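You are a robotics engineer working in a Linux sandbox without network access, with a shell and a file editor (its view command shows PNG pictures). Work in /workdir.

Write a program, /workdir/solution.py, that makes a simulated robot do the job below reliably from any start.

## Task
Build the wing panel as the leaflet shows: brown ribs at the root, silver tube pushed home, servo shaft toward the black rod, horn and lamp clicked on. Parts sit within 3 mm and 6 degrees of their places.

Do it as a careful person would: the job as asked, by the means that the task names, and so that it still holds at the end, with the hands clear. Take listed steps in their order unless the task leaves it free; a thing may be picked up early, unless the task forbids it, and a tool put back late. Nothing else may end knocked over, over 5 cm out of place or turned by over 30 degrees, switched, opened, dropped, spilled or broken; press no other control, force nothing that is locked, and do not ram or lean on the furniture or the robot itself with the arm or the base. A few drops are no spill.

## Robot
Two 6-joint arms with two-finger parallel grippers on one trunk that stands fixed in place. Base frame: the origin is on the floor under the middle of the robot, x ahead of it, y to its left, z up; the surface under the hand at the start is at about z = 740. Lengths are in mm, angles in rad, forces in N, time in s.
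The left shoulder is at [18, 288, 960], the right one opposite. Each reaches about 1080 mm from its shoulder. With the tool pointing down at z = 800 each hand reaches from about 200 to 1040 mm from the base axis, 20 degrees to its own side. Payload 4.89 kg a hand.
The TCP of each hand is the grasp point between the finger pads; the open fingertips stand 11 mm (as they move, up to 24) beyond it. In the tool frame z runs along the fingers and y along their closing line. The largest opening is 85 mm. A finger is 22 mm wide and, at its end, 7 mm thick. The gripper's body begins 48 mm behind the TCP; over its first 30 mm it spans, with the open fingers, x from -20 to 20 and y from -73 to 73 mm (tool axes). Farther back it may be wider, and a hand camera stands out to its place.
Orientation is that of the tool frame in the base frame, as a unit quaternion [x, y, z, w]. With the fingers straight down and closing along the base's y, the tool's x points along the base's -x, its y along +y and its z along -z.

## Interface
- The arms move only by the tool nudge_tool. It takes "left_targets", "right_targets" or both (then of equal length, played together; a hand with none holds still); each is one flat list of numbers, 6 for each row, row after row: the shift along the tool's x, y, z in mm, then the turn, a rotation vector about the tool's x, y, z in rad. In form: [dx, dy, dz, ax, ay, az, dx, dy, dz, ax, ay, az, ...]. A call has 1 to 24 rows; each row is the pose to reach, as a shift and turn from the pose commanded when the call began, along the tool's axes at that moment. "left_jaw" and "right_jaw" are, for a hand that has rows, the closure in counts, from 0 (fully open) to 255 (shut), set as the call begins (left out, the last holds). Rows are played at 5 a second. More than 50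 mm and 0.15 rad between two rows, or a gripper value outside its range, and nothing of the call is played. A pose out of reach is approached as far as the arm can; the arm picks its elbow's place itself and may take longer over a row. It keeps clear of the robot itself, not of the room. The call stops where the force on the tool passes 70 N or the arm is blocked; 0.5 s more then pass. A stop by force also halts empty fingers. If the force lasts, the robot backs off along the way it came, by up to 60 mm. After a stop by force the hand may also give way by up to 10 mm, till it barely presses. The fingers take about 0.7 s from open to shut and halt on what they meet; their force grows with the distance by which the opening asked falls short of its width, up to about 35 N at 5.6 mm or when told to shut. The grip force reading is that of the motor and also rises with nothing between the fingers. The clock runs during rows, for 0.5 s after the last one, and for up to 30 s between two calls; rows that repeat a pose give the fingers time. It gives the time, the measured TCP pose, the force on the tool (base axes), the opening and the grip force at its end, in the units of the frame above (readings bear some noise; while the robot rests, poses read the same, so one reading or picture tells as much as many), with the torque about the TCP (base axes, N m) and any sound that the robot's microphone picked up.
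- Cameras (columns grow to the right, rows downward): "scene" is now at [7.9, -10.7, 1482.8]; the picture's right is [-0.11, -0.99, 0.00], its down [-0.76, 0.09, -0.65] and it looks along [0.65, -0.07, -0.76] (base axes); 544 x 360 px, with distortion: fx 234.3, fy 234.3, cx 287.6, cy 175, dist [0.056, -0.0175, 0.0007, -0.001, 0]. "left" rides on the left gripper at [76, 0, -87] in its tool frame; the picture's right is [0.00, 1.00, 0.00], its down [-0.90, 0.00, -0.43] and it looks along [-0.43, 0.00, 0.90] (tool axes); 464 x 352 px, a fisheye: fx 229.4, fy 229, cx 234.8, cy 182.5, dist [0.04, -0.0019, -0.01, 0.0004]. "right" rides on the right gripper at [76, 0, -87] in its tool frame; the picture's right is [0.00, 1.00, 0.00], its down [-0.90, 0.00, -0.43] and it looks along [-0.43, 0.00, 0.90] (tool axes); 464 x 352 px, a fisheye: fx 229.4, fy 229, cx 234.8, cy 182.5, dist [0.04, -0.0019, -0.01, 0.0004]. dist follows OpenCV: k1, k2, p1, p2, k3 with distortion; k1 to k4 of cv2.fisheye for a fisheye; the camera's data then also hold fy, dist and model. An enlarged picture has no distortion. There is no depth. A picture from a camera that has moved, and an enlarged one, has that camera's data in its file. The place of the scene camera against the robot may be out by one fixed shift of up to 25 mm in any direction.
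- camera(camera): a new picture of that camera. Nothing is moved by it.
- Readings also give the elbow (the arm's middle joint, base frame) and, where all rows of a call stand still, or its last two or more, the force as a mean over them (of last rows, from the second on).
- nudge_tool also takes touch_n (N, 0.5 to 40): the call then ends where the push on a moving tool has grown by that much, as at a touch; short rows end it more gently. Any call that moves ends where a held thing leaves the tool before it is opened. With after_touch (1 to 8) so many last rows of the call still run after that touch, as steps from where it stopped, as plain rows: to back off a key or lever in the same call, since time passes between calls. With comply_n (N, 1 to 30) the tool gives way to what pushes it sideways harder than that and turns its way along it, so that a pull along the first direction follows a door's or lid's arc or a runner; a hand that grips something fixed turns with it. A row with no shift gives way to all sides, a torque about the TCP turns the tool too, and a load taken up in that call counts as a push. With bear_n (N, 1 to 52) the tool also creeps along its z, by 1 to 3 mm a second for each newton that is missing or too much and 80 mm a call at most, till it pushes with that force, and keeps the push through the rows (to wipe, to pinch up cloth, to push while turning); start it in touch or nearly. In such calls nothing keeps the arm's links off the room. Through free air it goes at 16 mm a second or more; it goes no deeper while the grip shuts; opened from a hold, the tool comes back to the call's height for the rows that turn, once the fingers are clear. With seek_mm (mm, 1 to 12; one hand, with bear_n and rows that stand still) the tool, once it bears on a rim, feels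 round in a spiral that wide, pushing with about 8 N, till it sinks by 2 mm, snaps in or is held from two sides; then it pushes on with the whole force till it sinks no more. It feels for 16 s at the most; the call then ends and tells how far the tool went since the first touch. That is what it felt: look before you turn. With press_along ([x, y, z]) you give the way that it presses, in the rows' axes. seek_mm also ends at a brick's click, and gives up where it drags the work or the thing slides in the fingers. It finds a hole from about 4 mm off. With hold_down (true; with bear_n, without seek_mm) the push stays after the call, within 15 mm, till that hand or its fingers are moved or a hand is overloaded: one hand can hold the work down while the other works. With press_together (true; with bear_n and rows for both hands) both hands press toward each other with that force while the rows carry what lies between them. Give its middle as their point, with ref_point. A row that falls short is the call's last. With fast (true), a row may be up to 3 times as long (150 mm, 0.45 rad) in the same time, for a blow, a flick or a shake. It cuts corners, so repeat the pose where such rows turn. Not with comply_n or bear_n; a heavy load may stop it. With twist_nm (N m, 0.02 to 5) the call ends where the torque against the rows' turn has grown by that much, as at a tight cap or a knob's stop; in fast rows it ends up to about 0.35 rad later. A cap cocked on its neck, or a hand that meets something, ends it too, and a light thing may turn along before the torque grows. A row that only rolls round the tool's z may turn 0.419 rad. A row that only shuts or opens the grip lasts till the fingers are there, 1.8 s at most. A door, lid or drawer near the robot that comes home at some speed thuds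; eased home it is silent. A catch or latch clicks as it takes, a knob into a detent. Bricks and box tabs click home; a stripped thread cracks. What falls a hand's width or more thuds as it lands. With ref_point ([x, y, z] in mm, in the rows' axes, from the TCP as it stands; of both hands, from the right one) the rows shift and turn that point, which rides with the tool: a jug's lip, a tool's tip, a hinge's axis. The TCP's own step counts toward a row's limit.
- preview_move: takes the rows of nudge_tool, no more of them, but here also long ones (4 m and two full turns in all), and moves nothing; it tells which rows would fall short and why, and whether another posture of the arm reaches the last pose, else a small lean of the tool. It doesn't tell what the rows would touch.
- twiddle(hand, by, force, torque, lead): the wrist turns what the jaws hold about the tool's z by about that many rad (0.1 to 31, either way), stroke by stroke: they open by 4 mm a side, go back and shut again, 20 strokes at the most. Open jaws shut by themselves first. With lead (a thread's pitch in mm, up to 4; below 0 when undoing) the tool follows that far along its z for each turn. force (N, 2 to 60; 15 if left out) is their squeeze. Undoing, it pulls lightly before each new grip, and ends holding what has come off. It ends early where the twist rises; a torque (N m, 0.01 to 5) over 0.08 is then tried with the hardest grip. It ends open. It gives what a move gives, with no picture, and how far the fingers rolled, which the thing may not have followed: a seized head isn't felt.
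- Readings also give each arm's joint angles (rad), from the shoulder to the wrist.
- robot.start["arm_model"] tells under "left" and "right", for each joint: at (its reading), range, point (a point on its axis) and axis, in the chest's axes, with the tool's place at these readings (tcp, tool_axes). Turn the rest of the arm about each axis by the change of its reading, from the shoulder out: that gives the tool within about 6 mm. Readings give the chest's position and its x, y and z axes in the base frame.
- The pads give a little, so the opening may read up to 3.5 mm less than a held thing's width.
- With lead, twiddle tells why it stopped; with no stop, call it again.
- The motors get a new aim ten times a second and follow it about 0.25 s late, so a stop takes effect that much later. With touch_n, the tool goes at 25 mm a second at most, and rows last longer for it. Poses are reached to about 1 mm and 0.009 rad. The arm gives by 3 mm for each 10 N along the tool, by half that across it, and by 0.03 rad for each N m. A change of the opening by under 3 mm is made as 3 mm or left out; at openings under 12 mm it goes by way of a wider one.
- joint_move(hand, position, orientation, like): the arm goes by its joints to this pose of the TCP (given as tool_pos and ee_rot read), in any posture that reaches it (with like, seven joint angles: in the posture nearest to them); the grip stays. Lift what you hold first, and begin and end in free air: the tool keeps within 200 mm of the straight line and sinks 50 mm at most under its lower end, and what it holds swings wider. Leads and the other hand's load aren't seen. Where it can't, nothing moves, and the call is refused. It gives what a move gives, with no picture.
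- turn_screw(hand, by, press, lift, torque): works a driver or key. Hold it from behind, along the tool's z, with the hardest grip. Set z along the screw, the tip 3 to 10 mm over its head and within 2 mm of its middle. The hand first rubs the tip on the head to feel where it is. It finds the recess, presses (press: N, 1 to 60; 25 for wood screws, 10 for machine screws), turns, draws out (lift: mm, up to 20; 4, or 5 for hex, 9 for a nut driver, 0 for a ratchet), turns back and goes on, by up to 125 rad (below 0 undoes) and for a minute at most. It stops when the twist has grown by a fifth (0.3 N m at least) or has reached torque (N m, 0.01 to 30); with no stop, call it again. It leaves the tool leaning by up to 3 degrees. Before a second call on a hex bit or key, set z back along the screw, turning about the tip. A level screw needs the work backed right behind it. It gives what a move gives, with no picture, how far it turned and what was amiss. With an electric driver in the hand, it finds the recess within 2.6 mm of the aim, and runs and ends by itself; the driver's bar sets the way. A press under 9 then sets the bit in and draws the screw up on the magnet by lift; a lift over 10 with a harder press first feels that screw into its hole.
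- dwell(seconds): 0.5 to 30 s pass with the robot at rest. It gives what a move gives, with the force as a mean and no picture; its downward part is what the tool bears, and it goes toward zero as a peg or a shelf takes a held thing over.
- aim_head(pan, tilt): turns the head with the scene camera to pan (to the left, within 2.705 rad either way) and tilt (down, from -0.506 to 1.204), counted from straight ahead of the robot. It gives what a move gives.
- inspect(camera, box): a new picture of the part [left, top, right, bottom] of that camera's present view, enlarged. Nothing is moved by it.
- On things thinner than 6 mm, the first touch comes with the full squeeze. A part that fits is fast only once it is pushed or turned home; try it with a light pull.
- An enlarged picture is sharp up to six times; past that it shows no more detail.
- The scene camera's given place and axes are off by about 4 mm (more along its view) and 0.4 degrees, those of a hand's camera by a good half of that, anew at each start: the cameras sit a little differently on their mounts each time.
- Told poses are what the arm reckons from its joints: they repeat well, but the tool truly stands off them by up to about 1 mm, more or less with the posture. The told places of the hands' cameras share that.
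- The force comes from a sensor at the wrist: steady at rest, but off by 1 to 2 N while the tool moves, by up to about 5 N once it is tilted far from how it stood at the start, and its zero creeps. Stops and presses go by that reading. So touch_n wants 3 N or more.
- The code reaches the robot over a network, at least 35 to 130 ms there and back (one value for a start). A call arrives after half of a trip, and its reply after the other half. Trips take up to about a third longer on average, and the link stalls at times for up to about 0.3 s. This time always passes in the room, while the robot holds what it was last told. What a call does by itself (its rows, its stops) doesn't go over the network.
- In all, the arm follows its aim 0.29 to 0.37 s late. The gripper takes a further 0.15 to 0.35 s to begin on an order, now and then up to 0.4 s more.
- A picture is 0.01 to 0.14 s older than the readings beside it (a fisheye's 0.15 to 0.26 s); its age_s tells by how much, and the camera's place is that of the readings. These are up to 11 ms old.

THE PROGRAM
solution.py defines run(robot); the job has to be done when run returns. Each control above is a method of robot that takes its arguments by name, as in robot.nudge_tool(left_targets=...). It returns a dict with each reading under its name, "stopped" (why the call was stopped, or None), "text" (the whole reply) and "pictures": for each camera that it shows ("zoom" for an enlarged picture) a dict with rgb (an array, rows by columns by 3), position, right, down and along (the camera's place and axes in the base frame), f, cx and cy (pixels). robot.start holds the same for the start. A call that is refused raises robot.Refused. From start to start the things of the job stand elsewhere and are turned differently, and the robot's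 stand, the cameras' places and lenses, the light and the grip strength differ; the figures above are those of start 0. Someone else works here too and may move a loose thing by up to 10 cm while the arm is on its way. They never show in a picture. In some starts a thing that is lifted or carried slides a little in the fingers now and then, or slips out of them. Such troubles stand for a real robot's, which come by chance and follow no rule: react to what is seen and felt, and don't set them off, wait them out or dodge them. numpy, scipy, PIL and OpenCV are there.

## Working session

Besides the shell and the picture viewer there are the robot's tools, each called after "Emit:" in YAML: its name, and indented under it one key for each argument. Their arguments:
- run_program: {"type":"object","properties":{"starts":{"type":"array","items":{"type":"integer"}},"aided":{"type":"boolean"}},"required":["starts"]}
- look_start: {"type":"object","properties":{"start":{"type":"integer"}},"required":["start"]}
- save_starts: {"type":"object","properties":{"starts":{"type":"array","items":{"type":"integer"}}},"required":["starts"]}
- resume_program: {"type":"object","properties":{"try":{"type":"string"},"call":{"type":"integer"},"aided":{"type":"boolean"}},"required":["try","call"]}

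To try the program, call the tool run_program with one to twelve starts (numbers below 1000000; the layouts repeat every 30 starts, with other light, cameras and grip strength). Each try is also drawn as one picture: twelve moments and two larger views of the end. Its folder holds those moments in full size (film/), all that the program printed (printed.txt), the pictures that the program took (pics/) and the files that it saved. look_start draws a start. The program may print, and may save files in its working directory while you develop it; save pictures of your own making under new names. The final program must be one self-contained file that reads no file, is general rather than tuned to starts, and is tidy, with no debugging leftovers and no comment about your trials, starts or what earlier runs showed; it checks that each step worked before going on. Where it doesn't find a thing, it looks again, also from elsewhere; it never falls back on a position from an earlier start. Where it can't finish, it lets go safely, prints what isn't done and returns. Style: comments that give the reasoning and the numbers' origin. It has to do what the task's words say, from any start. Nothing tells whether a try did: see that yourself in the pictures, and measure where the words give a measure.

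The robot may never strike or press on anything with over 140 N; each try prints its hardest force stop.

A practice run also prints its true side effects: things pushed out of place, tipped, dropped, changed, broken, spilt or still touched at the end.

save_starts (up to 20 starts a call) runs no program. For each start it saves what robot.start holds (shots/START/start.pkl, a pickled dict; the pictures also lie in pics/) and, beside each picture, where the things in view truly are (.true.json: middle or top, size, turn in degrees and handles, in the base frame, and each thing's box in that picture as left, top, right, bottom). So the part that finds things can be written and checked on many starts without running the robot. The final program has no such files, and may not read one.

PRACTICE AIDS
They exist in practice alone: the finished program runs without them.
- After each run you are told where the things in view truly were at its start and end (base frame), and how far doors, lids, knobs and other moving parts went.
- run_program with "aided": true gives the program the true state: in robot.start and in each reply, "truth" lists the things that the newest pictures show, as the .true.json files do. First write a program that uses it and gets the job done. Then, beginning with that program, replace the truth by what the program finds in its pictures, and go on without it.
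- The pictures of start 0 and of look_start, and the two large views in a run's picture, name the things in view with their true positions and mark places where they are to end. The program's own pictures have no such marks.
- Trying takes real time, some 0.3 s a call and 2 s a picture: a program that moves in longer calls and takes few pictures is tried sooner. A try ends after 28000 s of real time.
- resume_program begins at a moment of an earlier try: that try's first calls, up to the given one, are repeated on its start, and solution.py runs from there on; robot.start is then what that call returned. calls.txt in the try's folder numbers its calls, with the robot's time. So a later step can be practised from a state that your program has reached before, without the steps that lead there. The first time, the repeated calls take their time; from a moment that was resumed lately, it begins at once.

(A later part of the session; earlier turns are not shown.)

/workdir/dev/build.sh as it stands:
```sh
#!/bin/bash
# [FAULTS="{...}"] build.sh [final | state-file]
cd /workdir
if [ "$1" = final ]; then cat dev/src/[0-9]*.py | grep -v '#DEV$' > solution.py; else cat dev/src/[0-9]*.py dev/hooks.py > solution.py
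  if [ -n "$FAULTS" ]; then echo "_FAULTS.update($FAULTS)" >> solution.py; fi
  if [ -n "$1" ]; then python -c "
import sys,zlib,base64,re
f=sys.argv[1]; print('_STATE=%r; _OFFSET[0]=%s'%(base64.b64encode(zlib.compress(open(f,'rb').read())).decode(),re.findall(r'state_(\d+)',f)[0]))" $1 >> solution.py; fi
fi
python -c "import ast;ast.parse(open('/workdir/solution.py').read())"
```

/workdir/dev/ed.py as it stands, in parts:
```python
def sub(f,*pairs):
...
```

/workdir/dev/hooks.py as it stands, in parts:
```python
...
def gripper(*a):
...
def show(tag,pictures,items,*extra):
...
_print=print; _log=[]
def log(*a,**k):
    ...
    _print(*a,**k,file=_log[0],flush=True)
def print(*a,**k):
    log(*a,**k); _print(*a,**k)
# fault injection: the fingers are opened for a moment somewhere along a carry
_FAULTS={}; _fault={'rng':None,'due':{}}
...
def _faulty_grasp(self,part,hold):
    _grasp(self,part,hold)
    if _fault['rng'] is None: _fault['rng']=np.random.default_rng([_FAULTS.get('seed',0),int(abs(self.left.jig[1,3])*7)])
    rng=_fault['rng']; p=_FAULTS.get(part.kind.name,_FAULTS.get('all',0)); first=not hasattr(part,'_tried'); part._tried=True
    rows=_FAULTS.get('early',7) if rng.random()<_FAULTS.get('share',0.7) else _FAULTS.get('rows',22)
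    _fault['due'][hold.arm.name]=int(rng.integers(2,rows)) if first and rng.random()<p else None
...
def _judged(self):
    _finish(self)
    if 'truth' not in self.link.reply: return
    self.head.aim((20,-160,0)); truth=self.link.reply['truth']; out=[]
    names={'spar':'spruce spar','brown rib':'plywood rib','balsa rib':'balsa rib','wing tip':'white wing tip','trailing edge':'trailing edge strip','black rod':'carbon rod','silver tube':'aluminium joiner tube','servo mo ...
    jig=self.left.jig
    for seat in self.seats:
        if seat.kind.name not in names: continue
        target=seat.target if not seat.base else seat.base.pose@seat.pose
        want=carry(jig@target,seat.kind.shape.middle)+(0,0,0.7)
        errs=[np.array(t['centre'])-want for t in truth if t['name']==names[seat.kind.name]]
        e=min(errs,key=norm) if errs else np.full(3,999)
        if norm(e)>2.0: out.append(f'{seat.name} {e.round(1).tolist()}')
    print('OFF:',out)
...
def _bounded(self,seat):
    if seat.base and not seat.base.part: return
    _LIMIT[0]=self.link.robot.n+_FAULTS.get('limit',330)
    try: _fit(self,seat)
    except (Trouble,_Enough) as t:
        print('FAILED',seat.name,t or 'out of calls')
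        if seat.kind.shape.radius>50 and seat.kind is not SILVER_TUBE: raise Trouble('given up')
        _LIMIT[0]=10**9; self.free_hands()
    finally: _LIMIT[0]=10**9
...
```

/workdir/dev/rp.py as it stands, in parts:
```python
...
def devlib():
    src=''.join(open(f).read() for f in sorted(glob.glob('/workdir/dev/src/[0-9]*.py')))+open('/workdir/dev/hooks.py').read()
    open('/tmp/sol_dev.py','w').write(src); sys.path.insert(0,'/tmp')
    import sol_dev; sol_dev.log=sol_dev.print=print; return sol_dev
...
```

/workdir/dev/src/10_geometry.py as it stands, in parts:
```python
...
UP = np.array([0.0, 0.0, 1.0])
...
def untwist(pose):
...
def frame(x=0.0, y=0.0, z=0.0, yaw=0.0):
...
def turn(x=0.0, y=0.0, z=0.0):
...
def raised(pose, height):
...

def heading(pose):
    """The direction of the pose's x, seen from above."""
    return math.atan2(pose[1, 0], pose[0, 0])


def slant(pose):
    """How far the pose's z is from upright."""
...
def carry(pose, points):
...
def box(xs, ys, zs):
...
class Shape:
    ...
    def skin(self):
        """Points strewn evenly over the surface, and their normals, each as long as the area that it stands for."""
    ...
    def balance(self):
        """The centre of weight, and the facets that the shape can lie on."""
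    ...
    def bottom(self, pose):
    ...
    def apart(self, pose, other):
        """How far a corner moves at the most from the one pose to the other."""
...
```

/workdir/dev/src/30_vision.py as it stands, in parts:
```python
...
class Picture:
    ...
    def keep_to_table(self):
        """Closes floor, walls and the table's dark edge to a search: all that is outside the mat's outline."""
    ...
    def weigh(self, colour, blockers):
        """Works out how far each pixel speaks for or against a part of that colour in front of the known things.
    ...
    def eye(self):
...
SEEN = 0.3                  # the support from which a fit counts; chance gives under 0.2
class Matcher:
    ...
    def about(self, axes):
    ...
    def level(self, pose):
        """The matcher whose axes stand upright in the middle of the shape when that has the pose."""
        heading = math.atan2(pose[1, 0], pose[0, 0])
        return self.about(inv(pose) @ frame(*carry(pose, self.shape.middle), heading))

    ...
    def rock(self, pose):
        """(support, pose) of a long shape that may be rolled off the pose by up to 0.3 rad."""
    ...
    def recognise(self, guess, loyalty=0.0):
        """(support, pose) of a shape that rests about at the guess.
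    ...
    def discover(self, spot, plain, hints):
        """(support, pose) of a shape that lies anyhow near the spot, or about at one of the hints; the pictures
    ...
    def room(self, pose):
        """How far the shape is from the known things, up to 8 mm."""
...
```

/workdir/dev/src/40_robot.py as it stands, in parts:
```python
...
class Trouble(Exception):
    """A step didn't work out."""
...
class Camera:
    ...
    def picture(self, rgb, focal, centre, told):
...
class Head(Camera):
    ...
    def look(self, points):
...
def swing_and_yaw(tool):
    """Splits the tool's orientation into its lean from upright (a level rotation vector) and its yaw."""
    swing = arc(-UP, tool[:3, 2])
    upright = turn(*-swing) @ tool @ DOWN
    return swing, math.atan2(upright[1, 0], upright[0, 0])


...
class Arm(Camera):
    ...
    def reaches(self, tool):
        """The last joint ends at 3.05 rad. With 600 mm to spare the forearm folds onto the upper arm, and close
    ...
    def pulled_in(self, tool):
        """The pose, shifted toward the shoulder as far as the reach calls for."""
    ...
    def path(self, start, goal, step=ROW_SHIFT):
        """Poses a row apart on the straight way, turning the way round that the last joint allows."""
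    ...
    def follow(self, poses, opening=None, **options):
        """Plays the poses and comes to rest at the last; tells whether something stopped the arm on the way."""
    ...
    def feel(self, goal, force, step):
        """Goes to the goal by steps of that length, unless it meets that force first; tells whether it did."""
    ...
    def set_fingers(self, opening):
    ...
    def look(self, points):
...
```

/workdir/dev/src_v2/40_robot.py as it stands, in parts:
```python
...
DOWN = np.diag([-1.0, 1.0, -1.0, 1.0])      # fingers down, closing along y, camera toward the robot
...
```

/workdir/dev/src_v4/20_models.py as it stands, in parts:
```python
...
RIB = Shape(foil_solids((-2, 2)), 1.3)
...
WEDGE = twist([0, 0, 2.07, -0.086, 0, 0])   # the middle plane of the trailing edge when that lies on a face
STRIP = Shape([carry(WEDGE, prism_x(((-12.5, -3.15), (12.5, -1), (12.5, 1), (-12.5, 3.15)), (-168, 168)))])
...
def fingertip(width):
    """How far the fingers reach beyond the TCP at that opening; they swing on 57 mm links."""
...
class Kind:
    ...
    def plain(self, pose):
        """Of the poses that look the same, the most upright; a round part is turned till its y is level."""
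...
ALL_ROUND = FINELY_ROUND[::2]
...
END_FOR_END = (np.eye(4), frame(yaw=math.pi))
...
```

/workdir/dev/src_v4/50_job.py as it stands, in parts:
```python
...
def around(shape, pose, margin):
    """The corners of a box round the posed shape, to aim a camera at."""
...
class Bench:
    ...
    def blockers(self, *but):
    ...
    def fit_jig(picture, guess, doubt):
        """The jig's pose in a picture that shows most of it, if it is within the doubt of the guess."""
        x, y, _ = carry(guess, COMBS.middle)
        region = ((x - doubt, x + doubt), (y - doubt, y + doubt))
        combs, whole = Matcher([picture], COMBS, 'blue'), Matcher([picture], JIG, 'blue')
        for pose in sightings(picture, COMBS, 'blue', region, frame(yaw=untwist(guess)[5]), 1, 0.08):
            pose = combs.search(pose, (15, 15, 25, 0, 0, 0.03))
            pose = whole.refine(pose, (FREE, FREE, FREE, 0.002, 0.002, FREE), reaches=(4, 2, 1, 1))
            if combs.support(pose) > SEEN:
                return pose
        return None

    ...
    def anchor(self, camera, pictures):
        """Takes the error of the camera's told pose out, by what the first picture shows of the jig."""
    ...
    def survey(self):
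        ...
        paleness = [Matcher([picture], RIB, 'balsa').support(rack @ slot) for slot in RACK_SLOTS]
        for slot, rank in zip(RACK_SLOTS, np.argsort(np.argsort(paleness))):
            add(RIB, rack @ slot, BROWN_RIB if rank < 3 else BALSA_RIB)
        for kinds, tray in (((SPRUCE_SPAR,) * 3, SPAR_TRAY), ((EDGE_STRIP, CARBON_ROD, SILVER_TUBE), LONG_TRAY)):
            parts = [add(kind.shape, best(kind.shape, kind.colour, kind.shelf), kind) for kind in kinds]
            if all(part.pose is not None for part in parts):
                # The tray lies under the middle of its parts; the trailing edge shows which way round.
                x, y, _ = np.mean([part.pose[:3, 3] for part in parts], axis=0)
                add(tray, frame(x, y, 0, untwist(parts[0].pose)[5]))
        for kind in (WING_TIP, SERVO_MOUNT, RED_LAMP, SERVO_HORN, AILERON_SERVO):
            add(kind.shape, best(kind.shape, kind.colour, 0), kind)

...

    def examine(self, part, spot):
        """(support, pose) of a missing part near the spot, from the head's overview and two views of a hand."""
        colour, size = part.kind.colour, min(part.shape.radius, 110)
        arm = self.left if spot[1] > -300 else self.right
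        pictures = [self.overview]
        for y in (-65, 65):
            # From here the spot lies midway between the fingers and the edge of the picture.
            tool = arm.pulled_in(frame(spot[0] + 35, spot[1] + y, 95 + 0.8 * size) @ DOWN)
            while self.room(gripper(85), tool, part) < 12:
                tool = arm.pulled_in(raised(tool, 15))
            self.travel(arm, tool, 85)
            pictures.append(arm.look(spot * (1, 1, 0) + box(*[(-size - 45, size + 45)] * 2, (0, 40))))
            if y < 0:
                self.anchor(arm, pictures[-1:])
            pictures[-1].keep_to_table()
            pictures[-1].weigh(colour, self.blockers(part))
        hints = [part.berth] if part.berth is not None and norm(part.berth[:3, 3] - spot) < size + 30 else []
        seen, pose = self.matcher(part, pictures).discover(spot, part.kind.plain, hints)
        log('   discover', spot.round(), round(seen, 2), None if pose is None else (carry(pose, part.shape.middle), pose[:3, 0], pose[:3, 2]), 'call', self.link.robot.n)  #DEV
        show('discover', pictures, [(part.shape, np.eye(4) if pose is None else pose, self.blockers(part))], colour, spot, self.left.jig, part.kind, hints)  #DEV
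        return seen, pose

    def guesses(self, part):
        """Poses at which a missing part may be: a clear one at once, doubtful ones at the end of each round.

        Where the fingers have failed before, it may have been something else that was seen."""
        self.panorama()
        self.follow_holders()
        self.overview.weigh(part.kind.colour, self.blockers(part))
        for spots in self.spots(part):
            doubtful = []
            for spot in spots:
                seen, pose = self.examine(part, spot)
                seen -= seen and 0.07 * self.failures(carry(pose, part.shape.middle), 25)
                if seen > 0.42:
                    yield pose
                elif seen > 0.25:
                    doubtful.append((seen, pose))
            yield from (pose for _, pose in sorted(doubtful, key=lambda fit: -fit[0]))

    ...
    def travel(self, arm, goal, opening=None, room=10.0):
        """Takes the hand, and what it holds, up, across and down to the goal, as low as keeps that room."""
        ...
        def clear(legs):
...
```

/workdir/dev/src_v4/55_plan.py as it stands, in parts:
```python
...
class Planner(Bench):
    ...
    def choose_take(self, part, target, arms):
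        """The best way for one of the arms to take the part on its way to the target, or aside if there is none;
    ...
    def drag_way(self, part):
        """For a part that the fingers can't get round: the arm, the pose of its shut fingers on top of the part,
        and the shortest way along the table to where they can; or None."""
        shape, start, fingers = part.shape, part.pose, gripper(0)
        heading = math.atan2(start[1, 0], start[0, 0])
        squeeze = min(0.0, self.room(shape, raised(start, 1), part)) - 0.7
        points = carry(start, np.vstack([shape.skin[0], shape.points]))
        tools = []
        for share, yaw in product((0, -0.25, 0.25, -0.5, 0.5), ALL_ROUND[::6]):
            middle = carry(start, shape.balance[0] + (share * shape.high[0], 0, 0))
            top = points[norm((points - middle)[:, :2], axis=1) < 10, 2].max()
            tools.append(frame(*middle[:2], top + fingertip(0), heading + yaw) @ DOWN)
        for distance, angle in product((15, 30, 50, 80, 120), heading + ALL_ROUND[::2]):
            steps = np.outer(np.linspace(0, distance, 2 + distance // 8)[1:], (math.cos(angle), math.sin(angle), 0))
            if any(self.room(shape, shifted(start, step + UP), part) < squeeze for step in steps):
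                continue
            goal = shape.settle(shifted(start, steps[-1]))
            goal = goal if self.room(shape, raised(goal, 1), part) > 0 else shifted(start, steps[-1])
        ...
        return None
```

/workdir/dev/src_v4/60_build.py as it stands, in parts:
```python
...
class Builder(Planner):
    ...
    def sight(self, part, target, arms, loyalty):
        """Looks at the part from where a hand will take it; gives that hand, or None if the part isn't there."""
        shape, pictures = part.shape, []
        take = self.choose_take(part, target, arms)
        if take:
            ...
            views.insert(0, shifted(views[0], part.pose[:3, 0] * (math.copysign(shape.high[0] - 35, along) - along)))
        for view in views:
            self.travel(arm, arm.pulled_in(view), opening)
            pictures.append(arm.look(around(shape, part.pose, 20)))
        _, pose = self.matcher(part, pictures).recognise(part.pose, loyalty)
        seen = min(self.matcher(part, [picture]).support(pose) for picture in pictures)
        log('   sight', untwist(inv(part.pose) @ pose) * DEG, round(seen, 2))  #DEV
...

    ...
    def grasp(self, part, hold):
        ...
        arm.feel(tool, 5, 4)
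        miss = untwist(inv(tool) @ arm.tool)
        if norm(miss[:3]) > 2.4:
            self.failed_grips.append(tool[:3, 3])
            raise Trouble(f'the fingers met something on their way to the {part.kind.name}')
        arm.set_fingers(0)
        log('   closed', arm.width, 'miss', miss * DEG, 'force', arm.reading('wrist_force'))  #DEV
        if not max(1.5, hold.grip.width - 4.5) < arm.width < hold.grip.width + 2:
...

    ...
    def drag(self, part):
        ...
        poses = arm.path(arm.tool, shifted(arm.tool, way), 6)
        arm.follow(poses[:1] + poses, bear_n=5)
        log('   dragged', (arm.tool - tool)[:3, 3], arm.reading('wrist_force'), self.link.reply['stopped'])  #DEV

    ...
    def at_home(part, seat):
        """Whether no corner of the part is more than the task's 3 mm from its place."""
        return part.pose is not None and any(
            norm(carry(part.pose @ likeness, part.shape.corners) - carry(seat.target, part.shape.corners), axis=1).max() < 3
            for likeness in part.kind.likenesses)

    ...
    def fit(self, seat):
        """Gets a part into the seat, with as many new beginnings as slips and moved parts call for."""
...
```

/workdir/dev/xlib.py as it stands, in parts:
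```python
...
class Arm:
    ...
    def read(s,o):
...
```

```bash
cd /workdir; cat > /tmp/e2.py <<'E'
import sys; sys.path.insert(0,'dev')
from ed import sub
sub('10_geometry.py','def heading(pose):','def yaw_of(pose):')
sub('30_vision.py','''        heading = math.atan2(pose[1, 0], pose[0, 0])
        return self.about(inv(pose) @ frame(*carry(pose, self.shape.middle), heading))''',
'''        return self.about(inv(pose) @ frame(*carry(pose, self.shape.middle), yaw_of(pose)))''')
sub('40_robot.py','''    upright = turn(*-swing) @ tool @ DOWN
    return swing, math.atan2(upright[1, 0], upright[0, 0])''','''    return swing, yaw_of(turn(*-swing) @ tool @ DOWN)''')
sub('50_job.py','untwist(guess)[5]','yaw_of(guess)','untwist(parts[0].pose)[5]','yaw_of(parts[0].pose)',
('''    def examine(self, part, spot):''','''    def guesses(self, part):'''),
'''    def view(self, arm, tool, opening, points):
        """A picture of the points from that pose of the hand, or from the nearest that is in reach and clear."""
        tool = arm.pulled_in(tool)
        while self.room(gripper(round(opening)), tool) < 8:
            tool = arm.pulled_in(raised(tool, 15))
        self.travel(arm, tool, opening)
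        return arm.look(points)

    def examine(self, part, spot):
        """(support, pose) of a missing part near the spot, from the head's overview and two views of a hand."""
        colour, size = part.kind.colour, min(part.shape.radius, 110)
        arm = self.left if spot[1] > -300 else self.right
        pictures = [self.overview]
        for y in (-65, 65):
            # From here the spot lies midway between the fingers and the edge of the picture.
            pictures.append(self.view(arm, frame(spot[0] + 35, spot[1] + y, 95 + 0.8 * size) @ DOWN, 85,
                                      spot * (1, 1, 0) + box(*[(-size - 45, size + 45)] * 2, (0, 40))))
            if y < 0:
                self.anchor(arm, pictures[-1:])
            pictures[-1].keep_to_table()
            pictures[-1].weigh(colour, self.blockers(part))
        hints = [part.berth] if part.berth is not None and norm(part.berth[:3, 3] - spot) < size + 30 else []
        seen, pose = self.matcher(part, pictures).discover(spot, part.kind.plain, hints)
        log('   discover', spot.round(), round(seen, 2), None if pose is None else (carry(pose, part.shape.middle), pose[:3, 0], pose[:3, 2]), 'call', self.link.robot.n)  #DEV
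        show('discover', pictures, [(part.shape, np.eye(4) if pose is None else pose, self.blockers(part))], colour, spot, self.left.jig, part.kind, hints)  #DEV
        if part.shape is STRIP and seen > SEEN:
            pose = self.way_round(arm, part, pose)
        return seen, pose

    def way_round(self, arm, part, pose):
        """The trailing edge's pose with its thick side right, which shows only in a slanting view across it."""
        middle = carry(pose, STRIP.middle)
        tools = [frame(*middle + 70 * UP, yaw_of(pose) + side * math.pi / 2) @ DOWN @ frame(x=55) for side in (1, -1)]
        pictures = [self.view(arm, tool, 85, middle + box(*[(-50, 50)] * 2, (0,))) for tool in tools
                    if arm.reaches(arm.pulled_in(tool))]
        matcher = self.matcher(part, pictures).about(frame(*STRIP.middle))
        fits = [matcher.rock(pose @ WEDGE @ end @ inv(WEDGE)) for end in END_FOR_END]
        log('   way round', [(round(seen, 2), pose[:3, 0], pose[:3, 2]) for seen, pose in fits], len(pictures))  #DEV
        show('round', pictures, [(STRIP, pose, self.blockers(part)) for _, pose in fits])  #DEV
        return part.kind.plain(max(fits, key=lambda fit: fit[0])[1])

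''')
sub('55_plan.py',
('''        shape, start, fingers = part.shape, part.pose, gripper(0)''','''            steps = np.outer('''),
'''        shape, start, fingers = part.shape, part.pose, gripper(0)
        squeeze = min(0.0, self.room(shape, raised(start, 1), part)) - 0.7
        points = carry(start, np.vstack([shape.skin[0], shape.points]))
        tools = []
        for lean, share, yaw in product((0, 0.35, -0.35), (0, -0.25, 0.25, -0.5, 0.5), ALL_ROUND[::6]):
            middle = carry(start, shape.balance[0] + (share * shape.high[0], 0, 0))
            top = points[norm((points - middle)[:, :2], axis=1) < 10, 2].max()
            tools.append(frame(*middle[:2], top + 5 * abs(lean), yaw_of(start)) @ turn(x=lean)
                         @ frame(z=fingertip(0), yaw=yaw) @ DOWN)
        for distance, angle in product((8, 15, 30, 50, 80, 120), yaw_of(start) + ALL_ROUND[::2]):
''')
sub('60_build.py',
'''        shape, pictures = part.shape, []
        take = self.choose_take(part, target, arms)''','''        shape, take = part.shape, self.choose_take(part, target, arms)''',
'''        for view in views:
            self.travel(arm, arm.pulled_in(view), opening)
            pictures.append(arm.look(around(shape, part.pose, 20)))
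        _, pose = self.matcher(part, pictures).recognise(part.pose, loyalty)
''','''        pictures = [self.view(arm, view, opening, around(shape, part.pose, 20)) for view in views]
        matcher = self.matcher(part, pictures)
        _, pose = matcher.recognise(part.pose, loyalty)
        if shape is RIB and slant(pose) < 0.4:
            # After a jolt, a rib leans in its slot.
            _, pose = matcher.rock(pose)
''',
'''        miss = untwist(inv(tool) @ arm.tool)
        if norm(miss[:3]) > 2.4:
            self.failed_grips.append(tool[:3, 3])
            raise Trouble(f'the fingers met something on their way to the {part.kind.name}')
        arm.set_fingers(0)
''','''        if norm((arm.tool - tool)[:3, 3]) > 2.4:
            self.failed_grips.append(tool[:3, 3])
            part.unsure = True
            raise Trouble(f'the fingers met something on their way to the {part.kind.name}')
        if gripper(round(hold.grip.width)).bottom(tool) < 1.5:
            # So shallow a grip cannot spare the arm's error of about 1 mm: the fingertips feel for the table.
            arm.feel(raised(tool, -3), 3, 0.7)
        miss = untwist(inv(tool) @ arm.tool)
        arm.set_fingers(0)
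''',
'''        arm.follow(poses[:1] + poses, bear_n=5)''','''        arm.follow(poses[:1] + poses, bear_n=5, press_along=(-UP @ tool[:3, :3]).tolist())''',
'''        return part.pose is not None and any(
            norm(carry(part.pose @ likeness, part.shape.corners) - carry(seat.target, part.shape.corners), axis=1).max() < 3
            for likeness in part.kind.likenesses)''',
'''        return part.pose is not None and any(part.shape.apart(part.pose @ likeness, seat.target) < 3
                                             for likeness in part.kind.likenesses)''')
E
python /tmp/e2.py
python - <<'E'
p='/workdir/dev/hooks.py'; s=open(p).read()
s=s.replace("first=not hasattr(part,'_tried'); part._tried=True","part._tried=getattr(part,'_tried',0)+1; first=part._tried in _FAULTS.get('times',(1,))")
s=s.replace("    if seat.base and not seat.base.part: return\n","    if seat.base and not seat.base.part: return\n    if 'only' in _FAULTS and seat.name not in _FAULTS['only']: return\n")
s+='''_true_up=Builder.true_up
Builder.true_up=lambda self,seat:seat.part and _true_up(self,seat)
'''
open(p,'w').write(s)
E
FAULTS="{'all':1,'seed':2,'early':6,'share':0.7,'rows':16,'limit':420,'times':(1,3,5),'only':['lower spar','trailing edge']}" dev/build.sh
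```

```text
(no output)
```

Emit:
run_program:
  starts: [16,7,3,9]
  aided: true

```text
start 16: the program ran to its end; ended at 338 s after 267 calls; force stops 0; side effects: none; picture: runs/028_start16/film.png
truly, at the start (base frame, mm): spruce spar middle [389.0, 75.0, 757.0], turned -94.0 degrees; spruce spar middle [423.0, 73.0, 757.0], turned -94.0 degrees; spruce spar middle [457.0, 70.0, 757.0], turned -94.0 degrees; plywood rib middle [636.0, -327.0, 759.0], turned -89.0 degrees; plywood rib middle [634.0, -237.0, 759.0], turned -89.0 degrees; plywood rib middle [638.0, -387.0, 759.0], turned -89.0 degrees; balsa rib middle [633.0, -207.0, 759.0], turned -89.0 degrees; balsa rib middle [636.0, -297.0, 759.0], turned -89.0 degrees; balsa rib middle [637.0, -357.0, 759.0], turned -89.0 degrees; balsa rib middle [635.0, -267.0, 759.0], turned -89.0 degrees; white wing tip middle [459.0, -305.0, 757.0], turned 44.0 degrees; carbon rod middle [670.0, 427.0, 757.0], turned 14.0 degrees; aluminium joiner tube middle [679.0, 392.0, 758.0], turned 14.0 degrees; trailing edge strip middle [660.0, 469.0, 756.0], turned 14.0 degrees; servo mount middle [796.0, 262.0, 747.0], turned 26.0 degrees; aileron servo middle [567.0, 306.0, 757.0], turned 91.0 degrees
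truly, at the end (base frame, mm): spruce spar middle [389.0, 75.0, 757.0], turned -94.0 degrees; spruce spar middle [568.0, 52.0, 773.0], turned -90.0 degrees; spruce spar middle [491.0, 61.0, 743.0], turned -92.0 degrees; plywood rib middle [636.0, -327.0, 759.0], turned -89.0 degrees; plywood rib middle [634.0, -237.0, 759.0], turned -89.0 degrees; plywood rib middle [638.0, -387.0, 759.0], turned -89.0 degrees; balsa rib middle [633.0, -207.0, 759.0], turned -89.0 degrees; balsa rib middle [636.0, -297.0, 759.0], turned -89.0 degrees; balsa rib middle [637.0, -357.0, 759.0], turned -89.0 degrees; balsa rib middle [635.0, -267.0, 759.0], turned -89.0 degrees; white wing tip middle [459.0, -305.0, 757.0], turned 44.0 degrees; carbon rod middle [670.0, 426.0, 757.0], turned 14.0 degrees; aluminium joiner tube middle [679.0, 392.0, 758.0], turned 14.0 degrees; trailing edge strip middle [690.0, 58.0, 772.0], turned -90.0 degrees; servo mount middle [796.0, 262.0, 747.0], turned 26.0 degrees; aileron servo middle [567.0, 306.0, 757.0], turned 91.0 degrees
lower spar: the spar slipped out of the fingers
lower spar: the spar slipped out of the fingers
trailing edge: the trailing edge slipped out of the fingers
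Not done: rib 1, rib 2, rib 3, rib 4, rib 5, rib 6, rib 7, wing tip, front top spar, rear top spar, black rod, silver tube, servo mount, servo, lamp, horn.
OFF: ['rib 1 [39.7, -451.8, -24.9]', 'rib 2 [39.8, -406.8, -24.9]', 'rib 3 [39.9, -361.8, -24.9]', 'rib 4 [39.1, -286.8, -24.9]', 'rib 5 [39.2, -241.8, -24.9]', 'rib 6 [39.4, -171.8, -24.9]', 'rib 7 [39.5, -131.8, -24.9]', 'wing tip [-134.3, -182.8, -30.0]', 'front top spar [-0.8, 0.7, -21.9]', 'rear top spar [-60.8, 0.9, -14.3]', 'black rod [147.2, 374.6, -31.0]', 'silver tube [87.8, 217.1, -25.9]', 'servo mount [197.3, 262.2, -45.9]', 'servo [-31.7, 306.2, -39.5]']

start 7: the program ran to its end; ended at 274 s after 200 calls; force stops 0; side effects: none; picture: runs/028_start7/film.png
truly, at the start (base frame, mm): spruce spar middle [490.0, -26.0, 757.0], turned -95.0 degrees; spruce spar middle [523.0, -28.0, 757.0], turned -95.0 degrees; spruce spar middle [557.0, -31.0, 757.0], turned -95.0 degrees; plywood rib middle [832.0, -376.0, 759.0], turned -91.0 degrees; plywood rib middle [834.0, -286.0, 759.0], turned -91.0 degrees; plywood rib middle [831.0, -436.0, 759.0], turned -91.0 degrees; balsa rib middle [834.0, -256.0, 759.0], turned -91.0 degrees; balsa rib middle [833.0, -346.0, 759.0], turned -91.0 degrees; balsa rib middle [832.0, -406.0, 759.0], turned -91.0 degrees; balsa rib middle [833.0, -316.0, 759.0], turned -91.0 degrees; white wing tip middle [634.0, -368.0, 757.0], turned 144.0 degrees; carbon rod middle [705.0, 423.0, 757.0], turned 4.0 degrees; aluminium joiner tube middle [708.0, 388.0, 758.0], turned 4.0 degrees; trailing edge strip middle [703.0, 467.0, 756.0], turned 4.0 degrees; servo mount middle [754.0, 276.0, 747.0], turned -30.0 degrees; aileron servo middle [666.0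, 252.0, 757.0], turned -19.0 degrees
truly, at the end (base frame, mm): spruce spar middle [490.0, -26.0, 757.0], turned -94.0 degrees; spruce spar middle [524.0, -29.0, 757.0], turned -94.0 degrees; spruce spar middle [668.0, 2.0, 773.0], turned -90.0 degrees; plywood rib middle [832.0, -376.0, 759.0], turned -91.0 degrees; plywood rib middle [834.0, -286.0, 759.0], turned -91.0 degrees; plywood rib middle [831.0, -436.0, 759.0], turned -91.0 degrees; balsa rib middle [834.0, -256.0, 759.0], turned -91.0 degrees; balsa rib middle [833.0, -346.0, 759.0], turned -91.0 degrees; balsa rib middle [832.0, -406.0, 759.0], turned -91.0 degrees; balsa rib middle [833.0, -316.0, 759.0], turned -91.0 degrees; white wing tip middle [634.0, -368.0, 757.0], turned 144.0 degrees; carbon rod middle [705.0, 423.0, 757.0], turned 4.0 degrees; aluminium joiner tube middle [707.0, 388.0, 758.0], turned 4.0 degrees; trailing edge strip middle [790.0, 8.0, 772.0], turned -90.0 degrees; servo mount middle [754.0, 276.0, 747.0], turned -30.0 degrees; aileron servo middle [666.0, 252.0, 757.0], turned -19.0 degrees
lower spar: the spar slipped out of the fingers
trailing edge: the trailing edge slipped out of the fingers
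Not done: rib 1, rib 2, rib 3, rib 4, rib 5, rib 6, rib 7, wing tip, front top spar, rear top spar, black rod, silver tube, servo mount, servo, lamp, horn.
OFF: ['lower spar [-1.8, 1.4, 0.2]', 'rib 1 [140.4, -450.4, -24.7]', 'rib 2 [140.1, -405.4, -24.8]', 'rib 3 [139.8, -360.4, -24.8]', 'rib 4 [139.4, -285.4, -24.8]', 'rib 5 [139.1, -240.4, -24.8]', 'rib 6 [138.6, -170.4, -24.8]', 'rib 7 [138.3, -130.4, -24.9]', 'wing tip [-62.0, -195.4, -30.0]', 'front top spar [-1.8, 1.3, -21.8]', 'rear top spar [-61.8, 0.9, -14.1]', 'trailing edge [-2.2, -0.1, -0.9]', 'black rod [81.2, 422.7, -31.0]', 'silver tube [16.1, 263.6, -25.8]', 'servo mount [53.9, 326.5, -45.8]', 'servo [-34.1, 302.5, -39.4]']

start 3: the program ran to its end; ended at 275 s after 199 calls; force stops 0; side effects: none; picture: runs/028_start3/film.png
truly, at the start (base frame, mm): spruce spar middle [494.0, 50.0, 757.0], turned -90.0 degrees; spruce spar middle [528.0, 50.0, 757.0], turned -90.0 degrees; spruce spar middle [562.0, 50.0, 757.0], turned -90.0 degrees; plywood rib middle [729.0, -324.0, 759.0], turned -99.0 degrees; plywood rib middle [744.0, -235.0, 759.0], turned -99.0 degrees; plywood rib middle [720.0, -383.0, 759.0], turned -99.0 degrees; balsa rib middle [749.0, -205.0, 759.0], turned -99.0 degrees; balsa rib middle [734.0, -294.0, 759.0], turned -99.0 degrees; balsa rib middle [724.0, -353.0, 759.0], turned -99.0 degrees; balsa rib middle [739.0, -265.0, 759.0], turned -99.0 degrees; white wing tip middle [555.0, -314.0, 757.0], turned 37.0 degrees; carbon rod middle [657.0, 462.0, 757.0], turned 19.0 degrees; aluminium joiner tube middle [669.0, 429.0, 758.0], turned 19.0 degrees; trailing edge strip middle [643.0, 503.0, 756.0], turned 19.0 degrees; servo mount middle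 [771.0, 295.0, 747.0], turned -117.0 degrees; aileron servo middle [609.0, 281.0, 757.0], turned -113.0 degrees
truly, at the end (base frame, mm): spruce spar middle [494.0, 50.0, 757.0], turned -90.0 degrees; spruce spar middle [528.0, 50.0, 757.0], turned -90.0 degrees; spruce spar middle [668.0, 52.0, 773.0], turned -90.0 degrees; plywood rib middle [729.0, -324.0, 759.0], turned -99.0 degrees; plywood rib middle [744.0, -235.0, 759.0], turned -99.0 degrees; plywood rib middle [720.0, -383.0, 759.0], turned -99.0 degrees; balsa rib middle [749.0, -205.0, 759.0], turned -99.0 degrees; balsa rib middle [734.0, -294.0, 759.0], turned -99.0 degrees; balsa rib middle [724.0, -353.0, 759.0], turned -99.0 degrees; balsa rib middle [739.0, -265.0, 759.0], turned -99.0 degrees; white wing tip middle [555.0, -314.0, 757.0], turned 37.0 degrees; carbon rod middle [657.0, 462.0, 757.0], turned 19.0 degrees; aluminium joiner tube middle [669.0, 429.0, 758.0], turned 19.0 degrees; trailing edge strip middle [791.0, 58.0, 772.0], turned -90.0 degrees; servo mount middle [771.0, 295.0, 747.0], turned -117.0 degrees; aileron servo middle [609.0, 281.0, 757.0], turned -113.0 degrees
lower spar: the spar slipped out of the fingers
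trailing edge: the trailing edge slipped out of the fingers
Not done: rib 1, rib 2, rib 3, rib 4, rib 5, rib 6, rib 7, wing tip, front top spar, rear top spar, black rod, silver tube, servo mount, servo, lamp, horn.
OFF: ['rib 1 [51.2, -450.0, -25.3]', 'rib 2 [51.1, -405.0, -25.2]', 'rib 3 [51.0, -360.0, -25.1]', 'rib 4 [55.9, -285.0, -25.1]', 'rib 5 [55.8, -240.0, -25.0]', 'rib 6 [55.7, -170.0, -24.9]', 'rib 7 [55.6, -130.0, -24.8]', 'wing tip [-138.5, -192.0, -29.8]', 'front top spar [-0.1, 0.6, -22.0]', 'rear top spar [-60.1, 0.5, -14.3]', 'black rod [34.9, 410.7, -31.2]', 'silver tube [-20.9, 254.0, -26.2]', 'servo mount [72.8, 295.0, -45.9]', 'servo [-89.2, 281.0, -39.5]']

start 9: the program ran to its end; ended at 264 s after 202 calls; force stops 0; side effects: none; picture: runs/028_start9/film.png
truly, at the start (base frame, mm): spruce spar middle [485.0, -36.0, 757.0], turned -89.0 degrees; spruce spar middle [519.0, -35.0, 757.0], turned -89.0 degrees; spruce spar middle [553.0, -34.0, 757.0], turned -89.0 degrees; plywood rib middle [730.0, -459.0, 759.0], turned -96.0 degrees; plywood rib middle [739.0, -369.0, 759.0], turned -96.0 degrees; plywood rib middle [723.0, -519.0, 759.0], turned -96.0 degrees; balsa rib middle [742.0, -339.0, 759.0], turned -96.0 degrees; balsa rib middle [733.0, -429.0, 759.0], turned -96.0 degrees; balsa rib middle [726.0, -489.0, 759.0], turned -96.0 degrees; balsa rib middle [736.0, -399.0, 759.0], turned -96.0 degrees; white wing tip middle [553.0, -576.0, 757.0], turned 158.0 degrees; carbon rod middle [772.0, 319.0, 757.0], turned 13.0 degrees; aluminium joiner tube middle [780.0, 284.0, 758.0], turned 13.0 degrees; trailing edge strip middle [762.0, 361.0, 756.0], turned 13.0 degrees; servo mount middle [696.0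, 458.0, 747.0], turned -95.0 degrees; aileron servo middle [648.0, 224.0, 757.0], turned 147.0 degrees
truly, at the end (base frame, mm): spruce spar middle [485.0, -36.0, 757.0], turned -89.0 degrees; spruce spar middle [519.0, -35.0, 757.0], turned -89.0 degrees; spruce spar middle [668.0, -48.0, 773.0], turned -90.0 degrees; plywood rib middle [730.0, -459.0, 759.0], turned -96.0 degrees; plywood rib middle [739.0, -369.0, 759.0], turned -96.0 degrees; plywood rib middle [723.0, -519.0, 759.0], turned -96.0 degrees; balsa rib middle [742.0, -339.0, 759.0], turned -96.0 degrees; balsa rib middle [733.0, -429.0, 759.0], turned -96.0 degrees; balsa rib middle [726.0, -489.0, 759.0], turned -96.0 degrees; balsa rib middle [736.0, -399.0, 759.0], turned -96.0 degrees; white wing tip middle [553.0, -576.0, 757.0], turned 158.0 degrees; carbon rod middle [772.0, 319.0, 757.0], turned 13.0 degrees; aluminium joiner tube middle [781.0, 284.0, 758.0], turned 13.0 degrees; trailing edge strip middle [790.0, -42.0, 772.0], turned -90.0 degrees; servo mount middle [696.0, 458.0, 747.0], turned -95.0 degrees; aileron servo middle [648.0, 224.0, 757.0], turned 147.0 degrees
lower spar: the spar slipped out of the fingers
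trailing edge: the trailing edge slipped out of the fingers
Not done: rib 1, rib 2, rib 3, rib 4, rib 5, rib 6, rib 7, wing tip, front top spar, rear top spar, black rod, silver tube, servo mount, servo, lamp, horn.
OFF: ['rib 1 [46.3, -483.7, -24.7]', 'rib 2 [46.4, -438.7, -24.6]', 'rib 3 [46.5, -393.7, -24.5]', 'rib 4 [49.6, -318.7, -24.4]', 'rib 5 [49.6, -273.7, -24.3]', 'rib 6 [49.8, -203.7, -24.2]', 'rib 7 [49.9, -163.7, -24.1]', 'wing tip [-139.0, -353.7, -29.1]', 'front top spar [0.6, 0.9, -21.4]', 'rear top spar [-59.4, 1.0, -13.6]', 'black rod [150.6, 367.8, -30.6]', 'silver tube [91.4, 209.3, -25.6]', 'servo mount [-1.3, 558.3, -45.2]', 'servo [-49.3, 324.3, -38.9]']
```

```bash
cd /workdir; for s in 16 7 3 9; do grep -h "way round\|discover\|DROP" runs/028_start$s/log.txt | sed 's/array//g; s/  */ /g' | cut -c1-190; echo; done
python - <<'E'
p='/workdir/dev/hooks.py'; s=open(p).read()
s=s.replace("        if seat.kind.name not in names: continue\n","        if seat.kind.name not in names or seat.part is None: continue\n")
s=s.replace("def print(*a,**k):\n    log(*a,**k); _print(*a,**k)","def print(*a,**k):\n    log(*a,**k)\n    if not ('only' in _FAULTS and str(a[0]).startswith('Not done')): _print(*a,**k)")
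open(p,'w').write(s)
E
FAULTS="{'all':1,'seed':3,'early':7,'share':0.5,'rows':18,'limit':480,'times':(1,2,3),'only':['lower spar','trailing edge']}" dev/build.sh
```

```text
 DROP at [ -49.86 -163.28 65.02 0.03 -0.17 90.1 ] width 0.0 call 64
 discover [ -84. -160. 15.] 0.71 (([ -76.75, -154.46, 3.13]), ([-0.03, -1. , -0. ]), ([-0., -0., 1.])) call 87
 DROP at [-143.65 -140.25 53.48 0.03 0.08 85.72] width 0.0 call 117
 discover [-144. -147. 15.] 0.69 (([-144.89, -142.36, 17.48]), ([0.06, 1. , 0. ]), ([-0.16, 0.01, 0.99])) call 140
 DROP at [ 25.64 254.92 73.25 -0.08 -0.08 14.03] width 0.0 call 198
 discover [ 51. 242. 15.] 0.67 (([ 69.6 , 245.47, 18.5 ]), ([0.99, 0.16, 0.01]), ([-0. , -0.04, 1. ])) call 221
 way round [(0.66, ([0.99, 0.16, 0.01]), ([-0. , -0.04, 1. ])), (0.61, ([-0.99, -0.16, -0.01]), ([-0.04, 0.18, 0.98]))] 2

 DROP at [-111.82 -195.12 55.9 0.02 0.13 -94.57] width 0.0 call 60
 discover [-109. -198. 15.] 0.66 (([-109.82, -196.92, 16.22]), ([0.07, 1. , 0.01]), ([-0.02, -0.01, 1. ])) call 79
 DROP at [ 37.66 301.88 72.22 0.02 0.2 3.47] width 0.0 call 133
 discover [ 11. 298. 15.] 0.7 (([ 37.12, 297.93, 19.12]), ([1. , 0.05, 0. ]), ([-0. , 0.08, 1. ])) call 152
 way round [(0.71, ([1. , 0.05, 0. ]), ([-0.01, 0.08, 1. ])), (0.62, ([-1. , -0.05, -0. ]), ([-0.01, 0.26, 0.97]))] 2

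 DROP at [-106.01 -165.31 54.52 -0.12 -0.27 89.91] width 0.0 call 58
 discover [-105. -166. 15.] 0.71 (([-106.25, -164.4 , 16.56]), ([-0., 1., 0.]), ([-0.09, -0. , 1. ])) call 77
 DROP at [-25.08 288.35 72.85 -0.13 0.15 19.14] width 0.0 call 133
 discover [-46. 282. 15.] 0.73 (([-25.35, 289.21, 18.36]), ([0.93, 0.36, 0. ]), ([ 0.05, -0.13, 0.99])) call 152
 way round [(0.56, ([0.93, 0.36, 0. ]), ([ 0.05, -0.13, 0.99])), (0.51, ([-0.93, -0.36, -0. ]), ([-0.11, 0.27, 0.96]))] 2

 DROP at [ -50.17 -163.46 65.41 -0.01 -0.19 -89.73] width 0.0 call 62
 discover [ -99. -151. 15.] 0.74 (([-100.21, -153.63, 17.53]), ([-0.03, 1. , 0.01]), ([0.21, 0. , 0.98])) call 81
 DROP at [ -6.93 247.13 73.35 0.1 -0.06 13.55] width 0.0 call 137
 discover [ 46. 243. 15.] 0.73 (([ 65.41, 247.09, 18.51]), ([-0.97, -0.25, 0. ]), ([-0.05, 0.2 , 0.98])) call 156
 way round [(0.58, ([-0.97, -0.25, 0. ]), ([-0.02, 0.08, 1. ])), (0.69, ([ 0.97, 0.25, -0. ]), ([ 0.03, -0.13, 0.99]))] 2
```

```bash
cd /workdir; sed -n 1,40p dev/cases.py | cut -c1-200; python dev/cases.py runs/028_start3 150 165 4 0.8 round
```

```text
"""cases.py folder first last [cols] [scale] [tags]: draws the fits that a run made between those calls"""
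import sys; sys.path.insert(0,'/workdir/dev')
from rp import *
def cases(S,folder,first=0,last=1e9,tags=None):
    f=open(folder+'/cases.pkl','rb'); files=picfiles(folder)
    while True:
        try: tag,ps,items,extra=S.restore(pickle.load(f),None)
        except EOFError: return
        if not first<=ps[-1][0]<=last or (tags and tag not in tags) or (not tags and tag=='anchor'): continue
        pictures=[]
        for call,focal,centre,pose,mat,bl in ps:
            pano=f'{folder}/pano_{call}.jpg'; p=S.Picture(cv2.imread(pano if os.path.exists(pano) else files[call])[:,:,::-1].copy(),focal,centre,pose,mat); p.blockers=bl; p.call=call; p.mat=mat; pict
        yield tag,pictures,items,extra
def name(S,sh): return next(k for k,v in vars(S).items() if v is sh)
if __name__=='__main__':
    S=devlib(); a=sys.argv; ims=[]; sc=float(a[5]) if len(a)>5 else 1
    for tag,pictures,items,extra in cases(S,a[1],int(a[2]),int(a[3]),a[6].split(',') if len(a)>6 else None):
        for p in pictures:
            im=None
            for (sh,T,bl),c in list(zip(items,((255,0,255),(0,255,255))))[::-1]: im=draw(S,p,sh,T,im,c,sc,bl)
            if max(p.rgb.shape)>700:
                sh,T,_=items[0]; c=p.pixels([sh.middle],T)[0]*sc; r=int((sh.radius+25)*p.scale(T[:3,3])*sc)
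                im=cv2.resize(cv2.getRectSubPix(im,(2*r,2*r),tuple(map(float,c))),(int(464*sc),)*2,interpolation=cv2.INTER_CUBIC)
            cv2.putText(im,f'{p.call} {tag}',(3,14),0,.5,(0,0,255),1); ims.append(im)
    tile(ims,int(a[4]) if len(a)>4 else 4)
```

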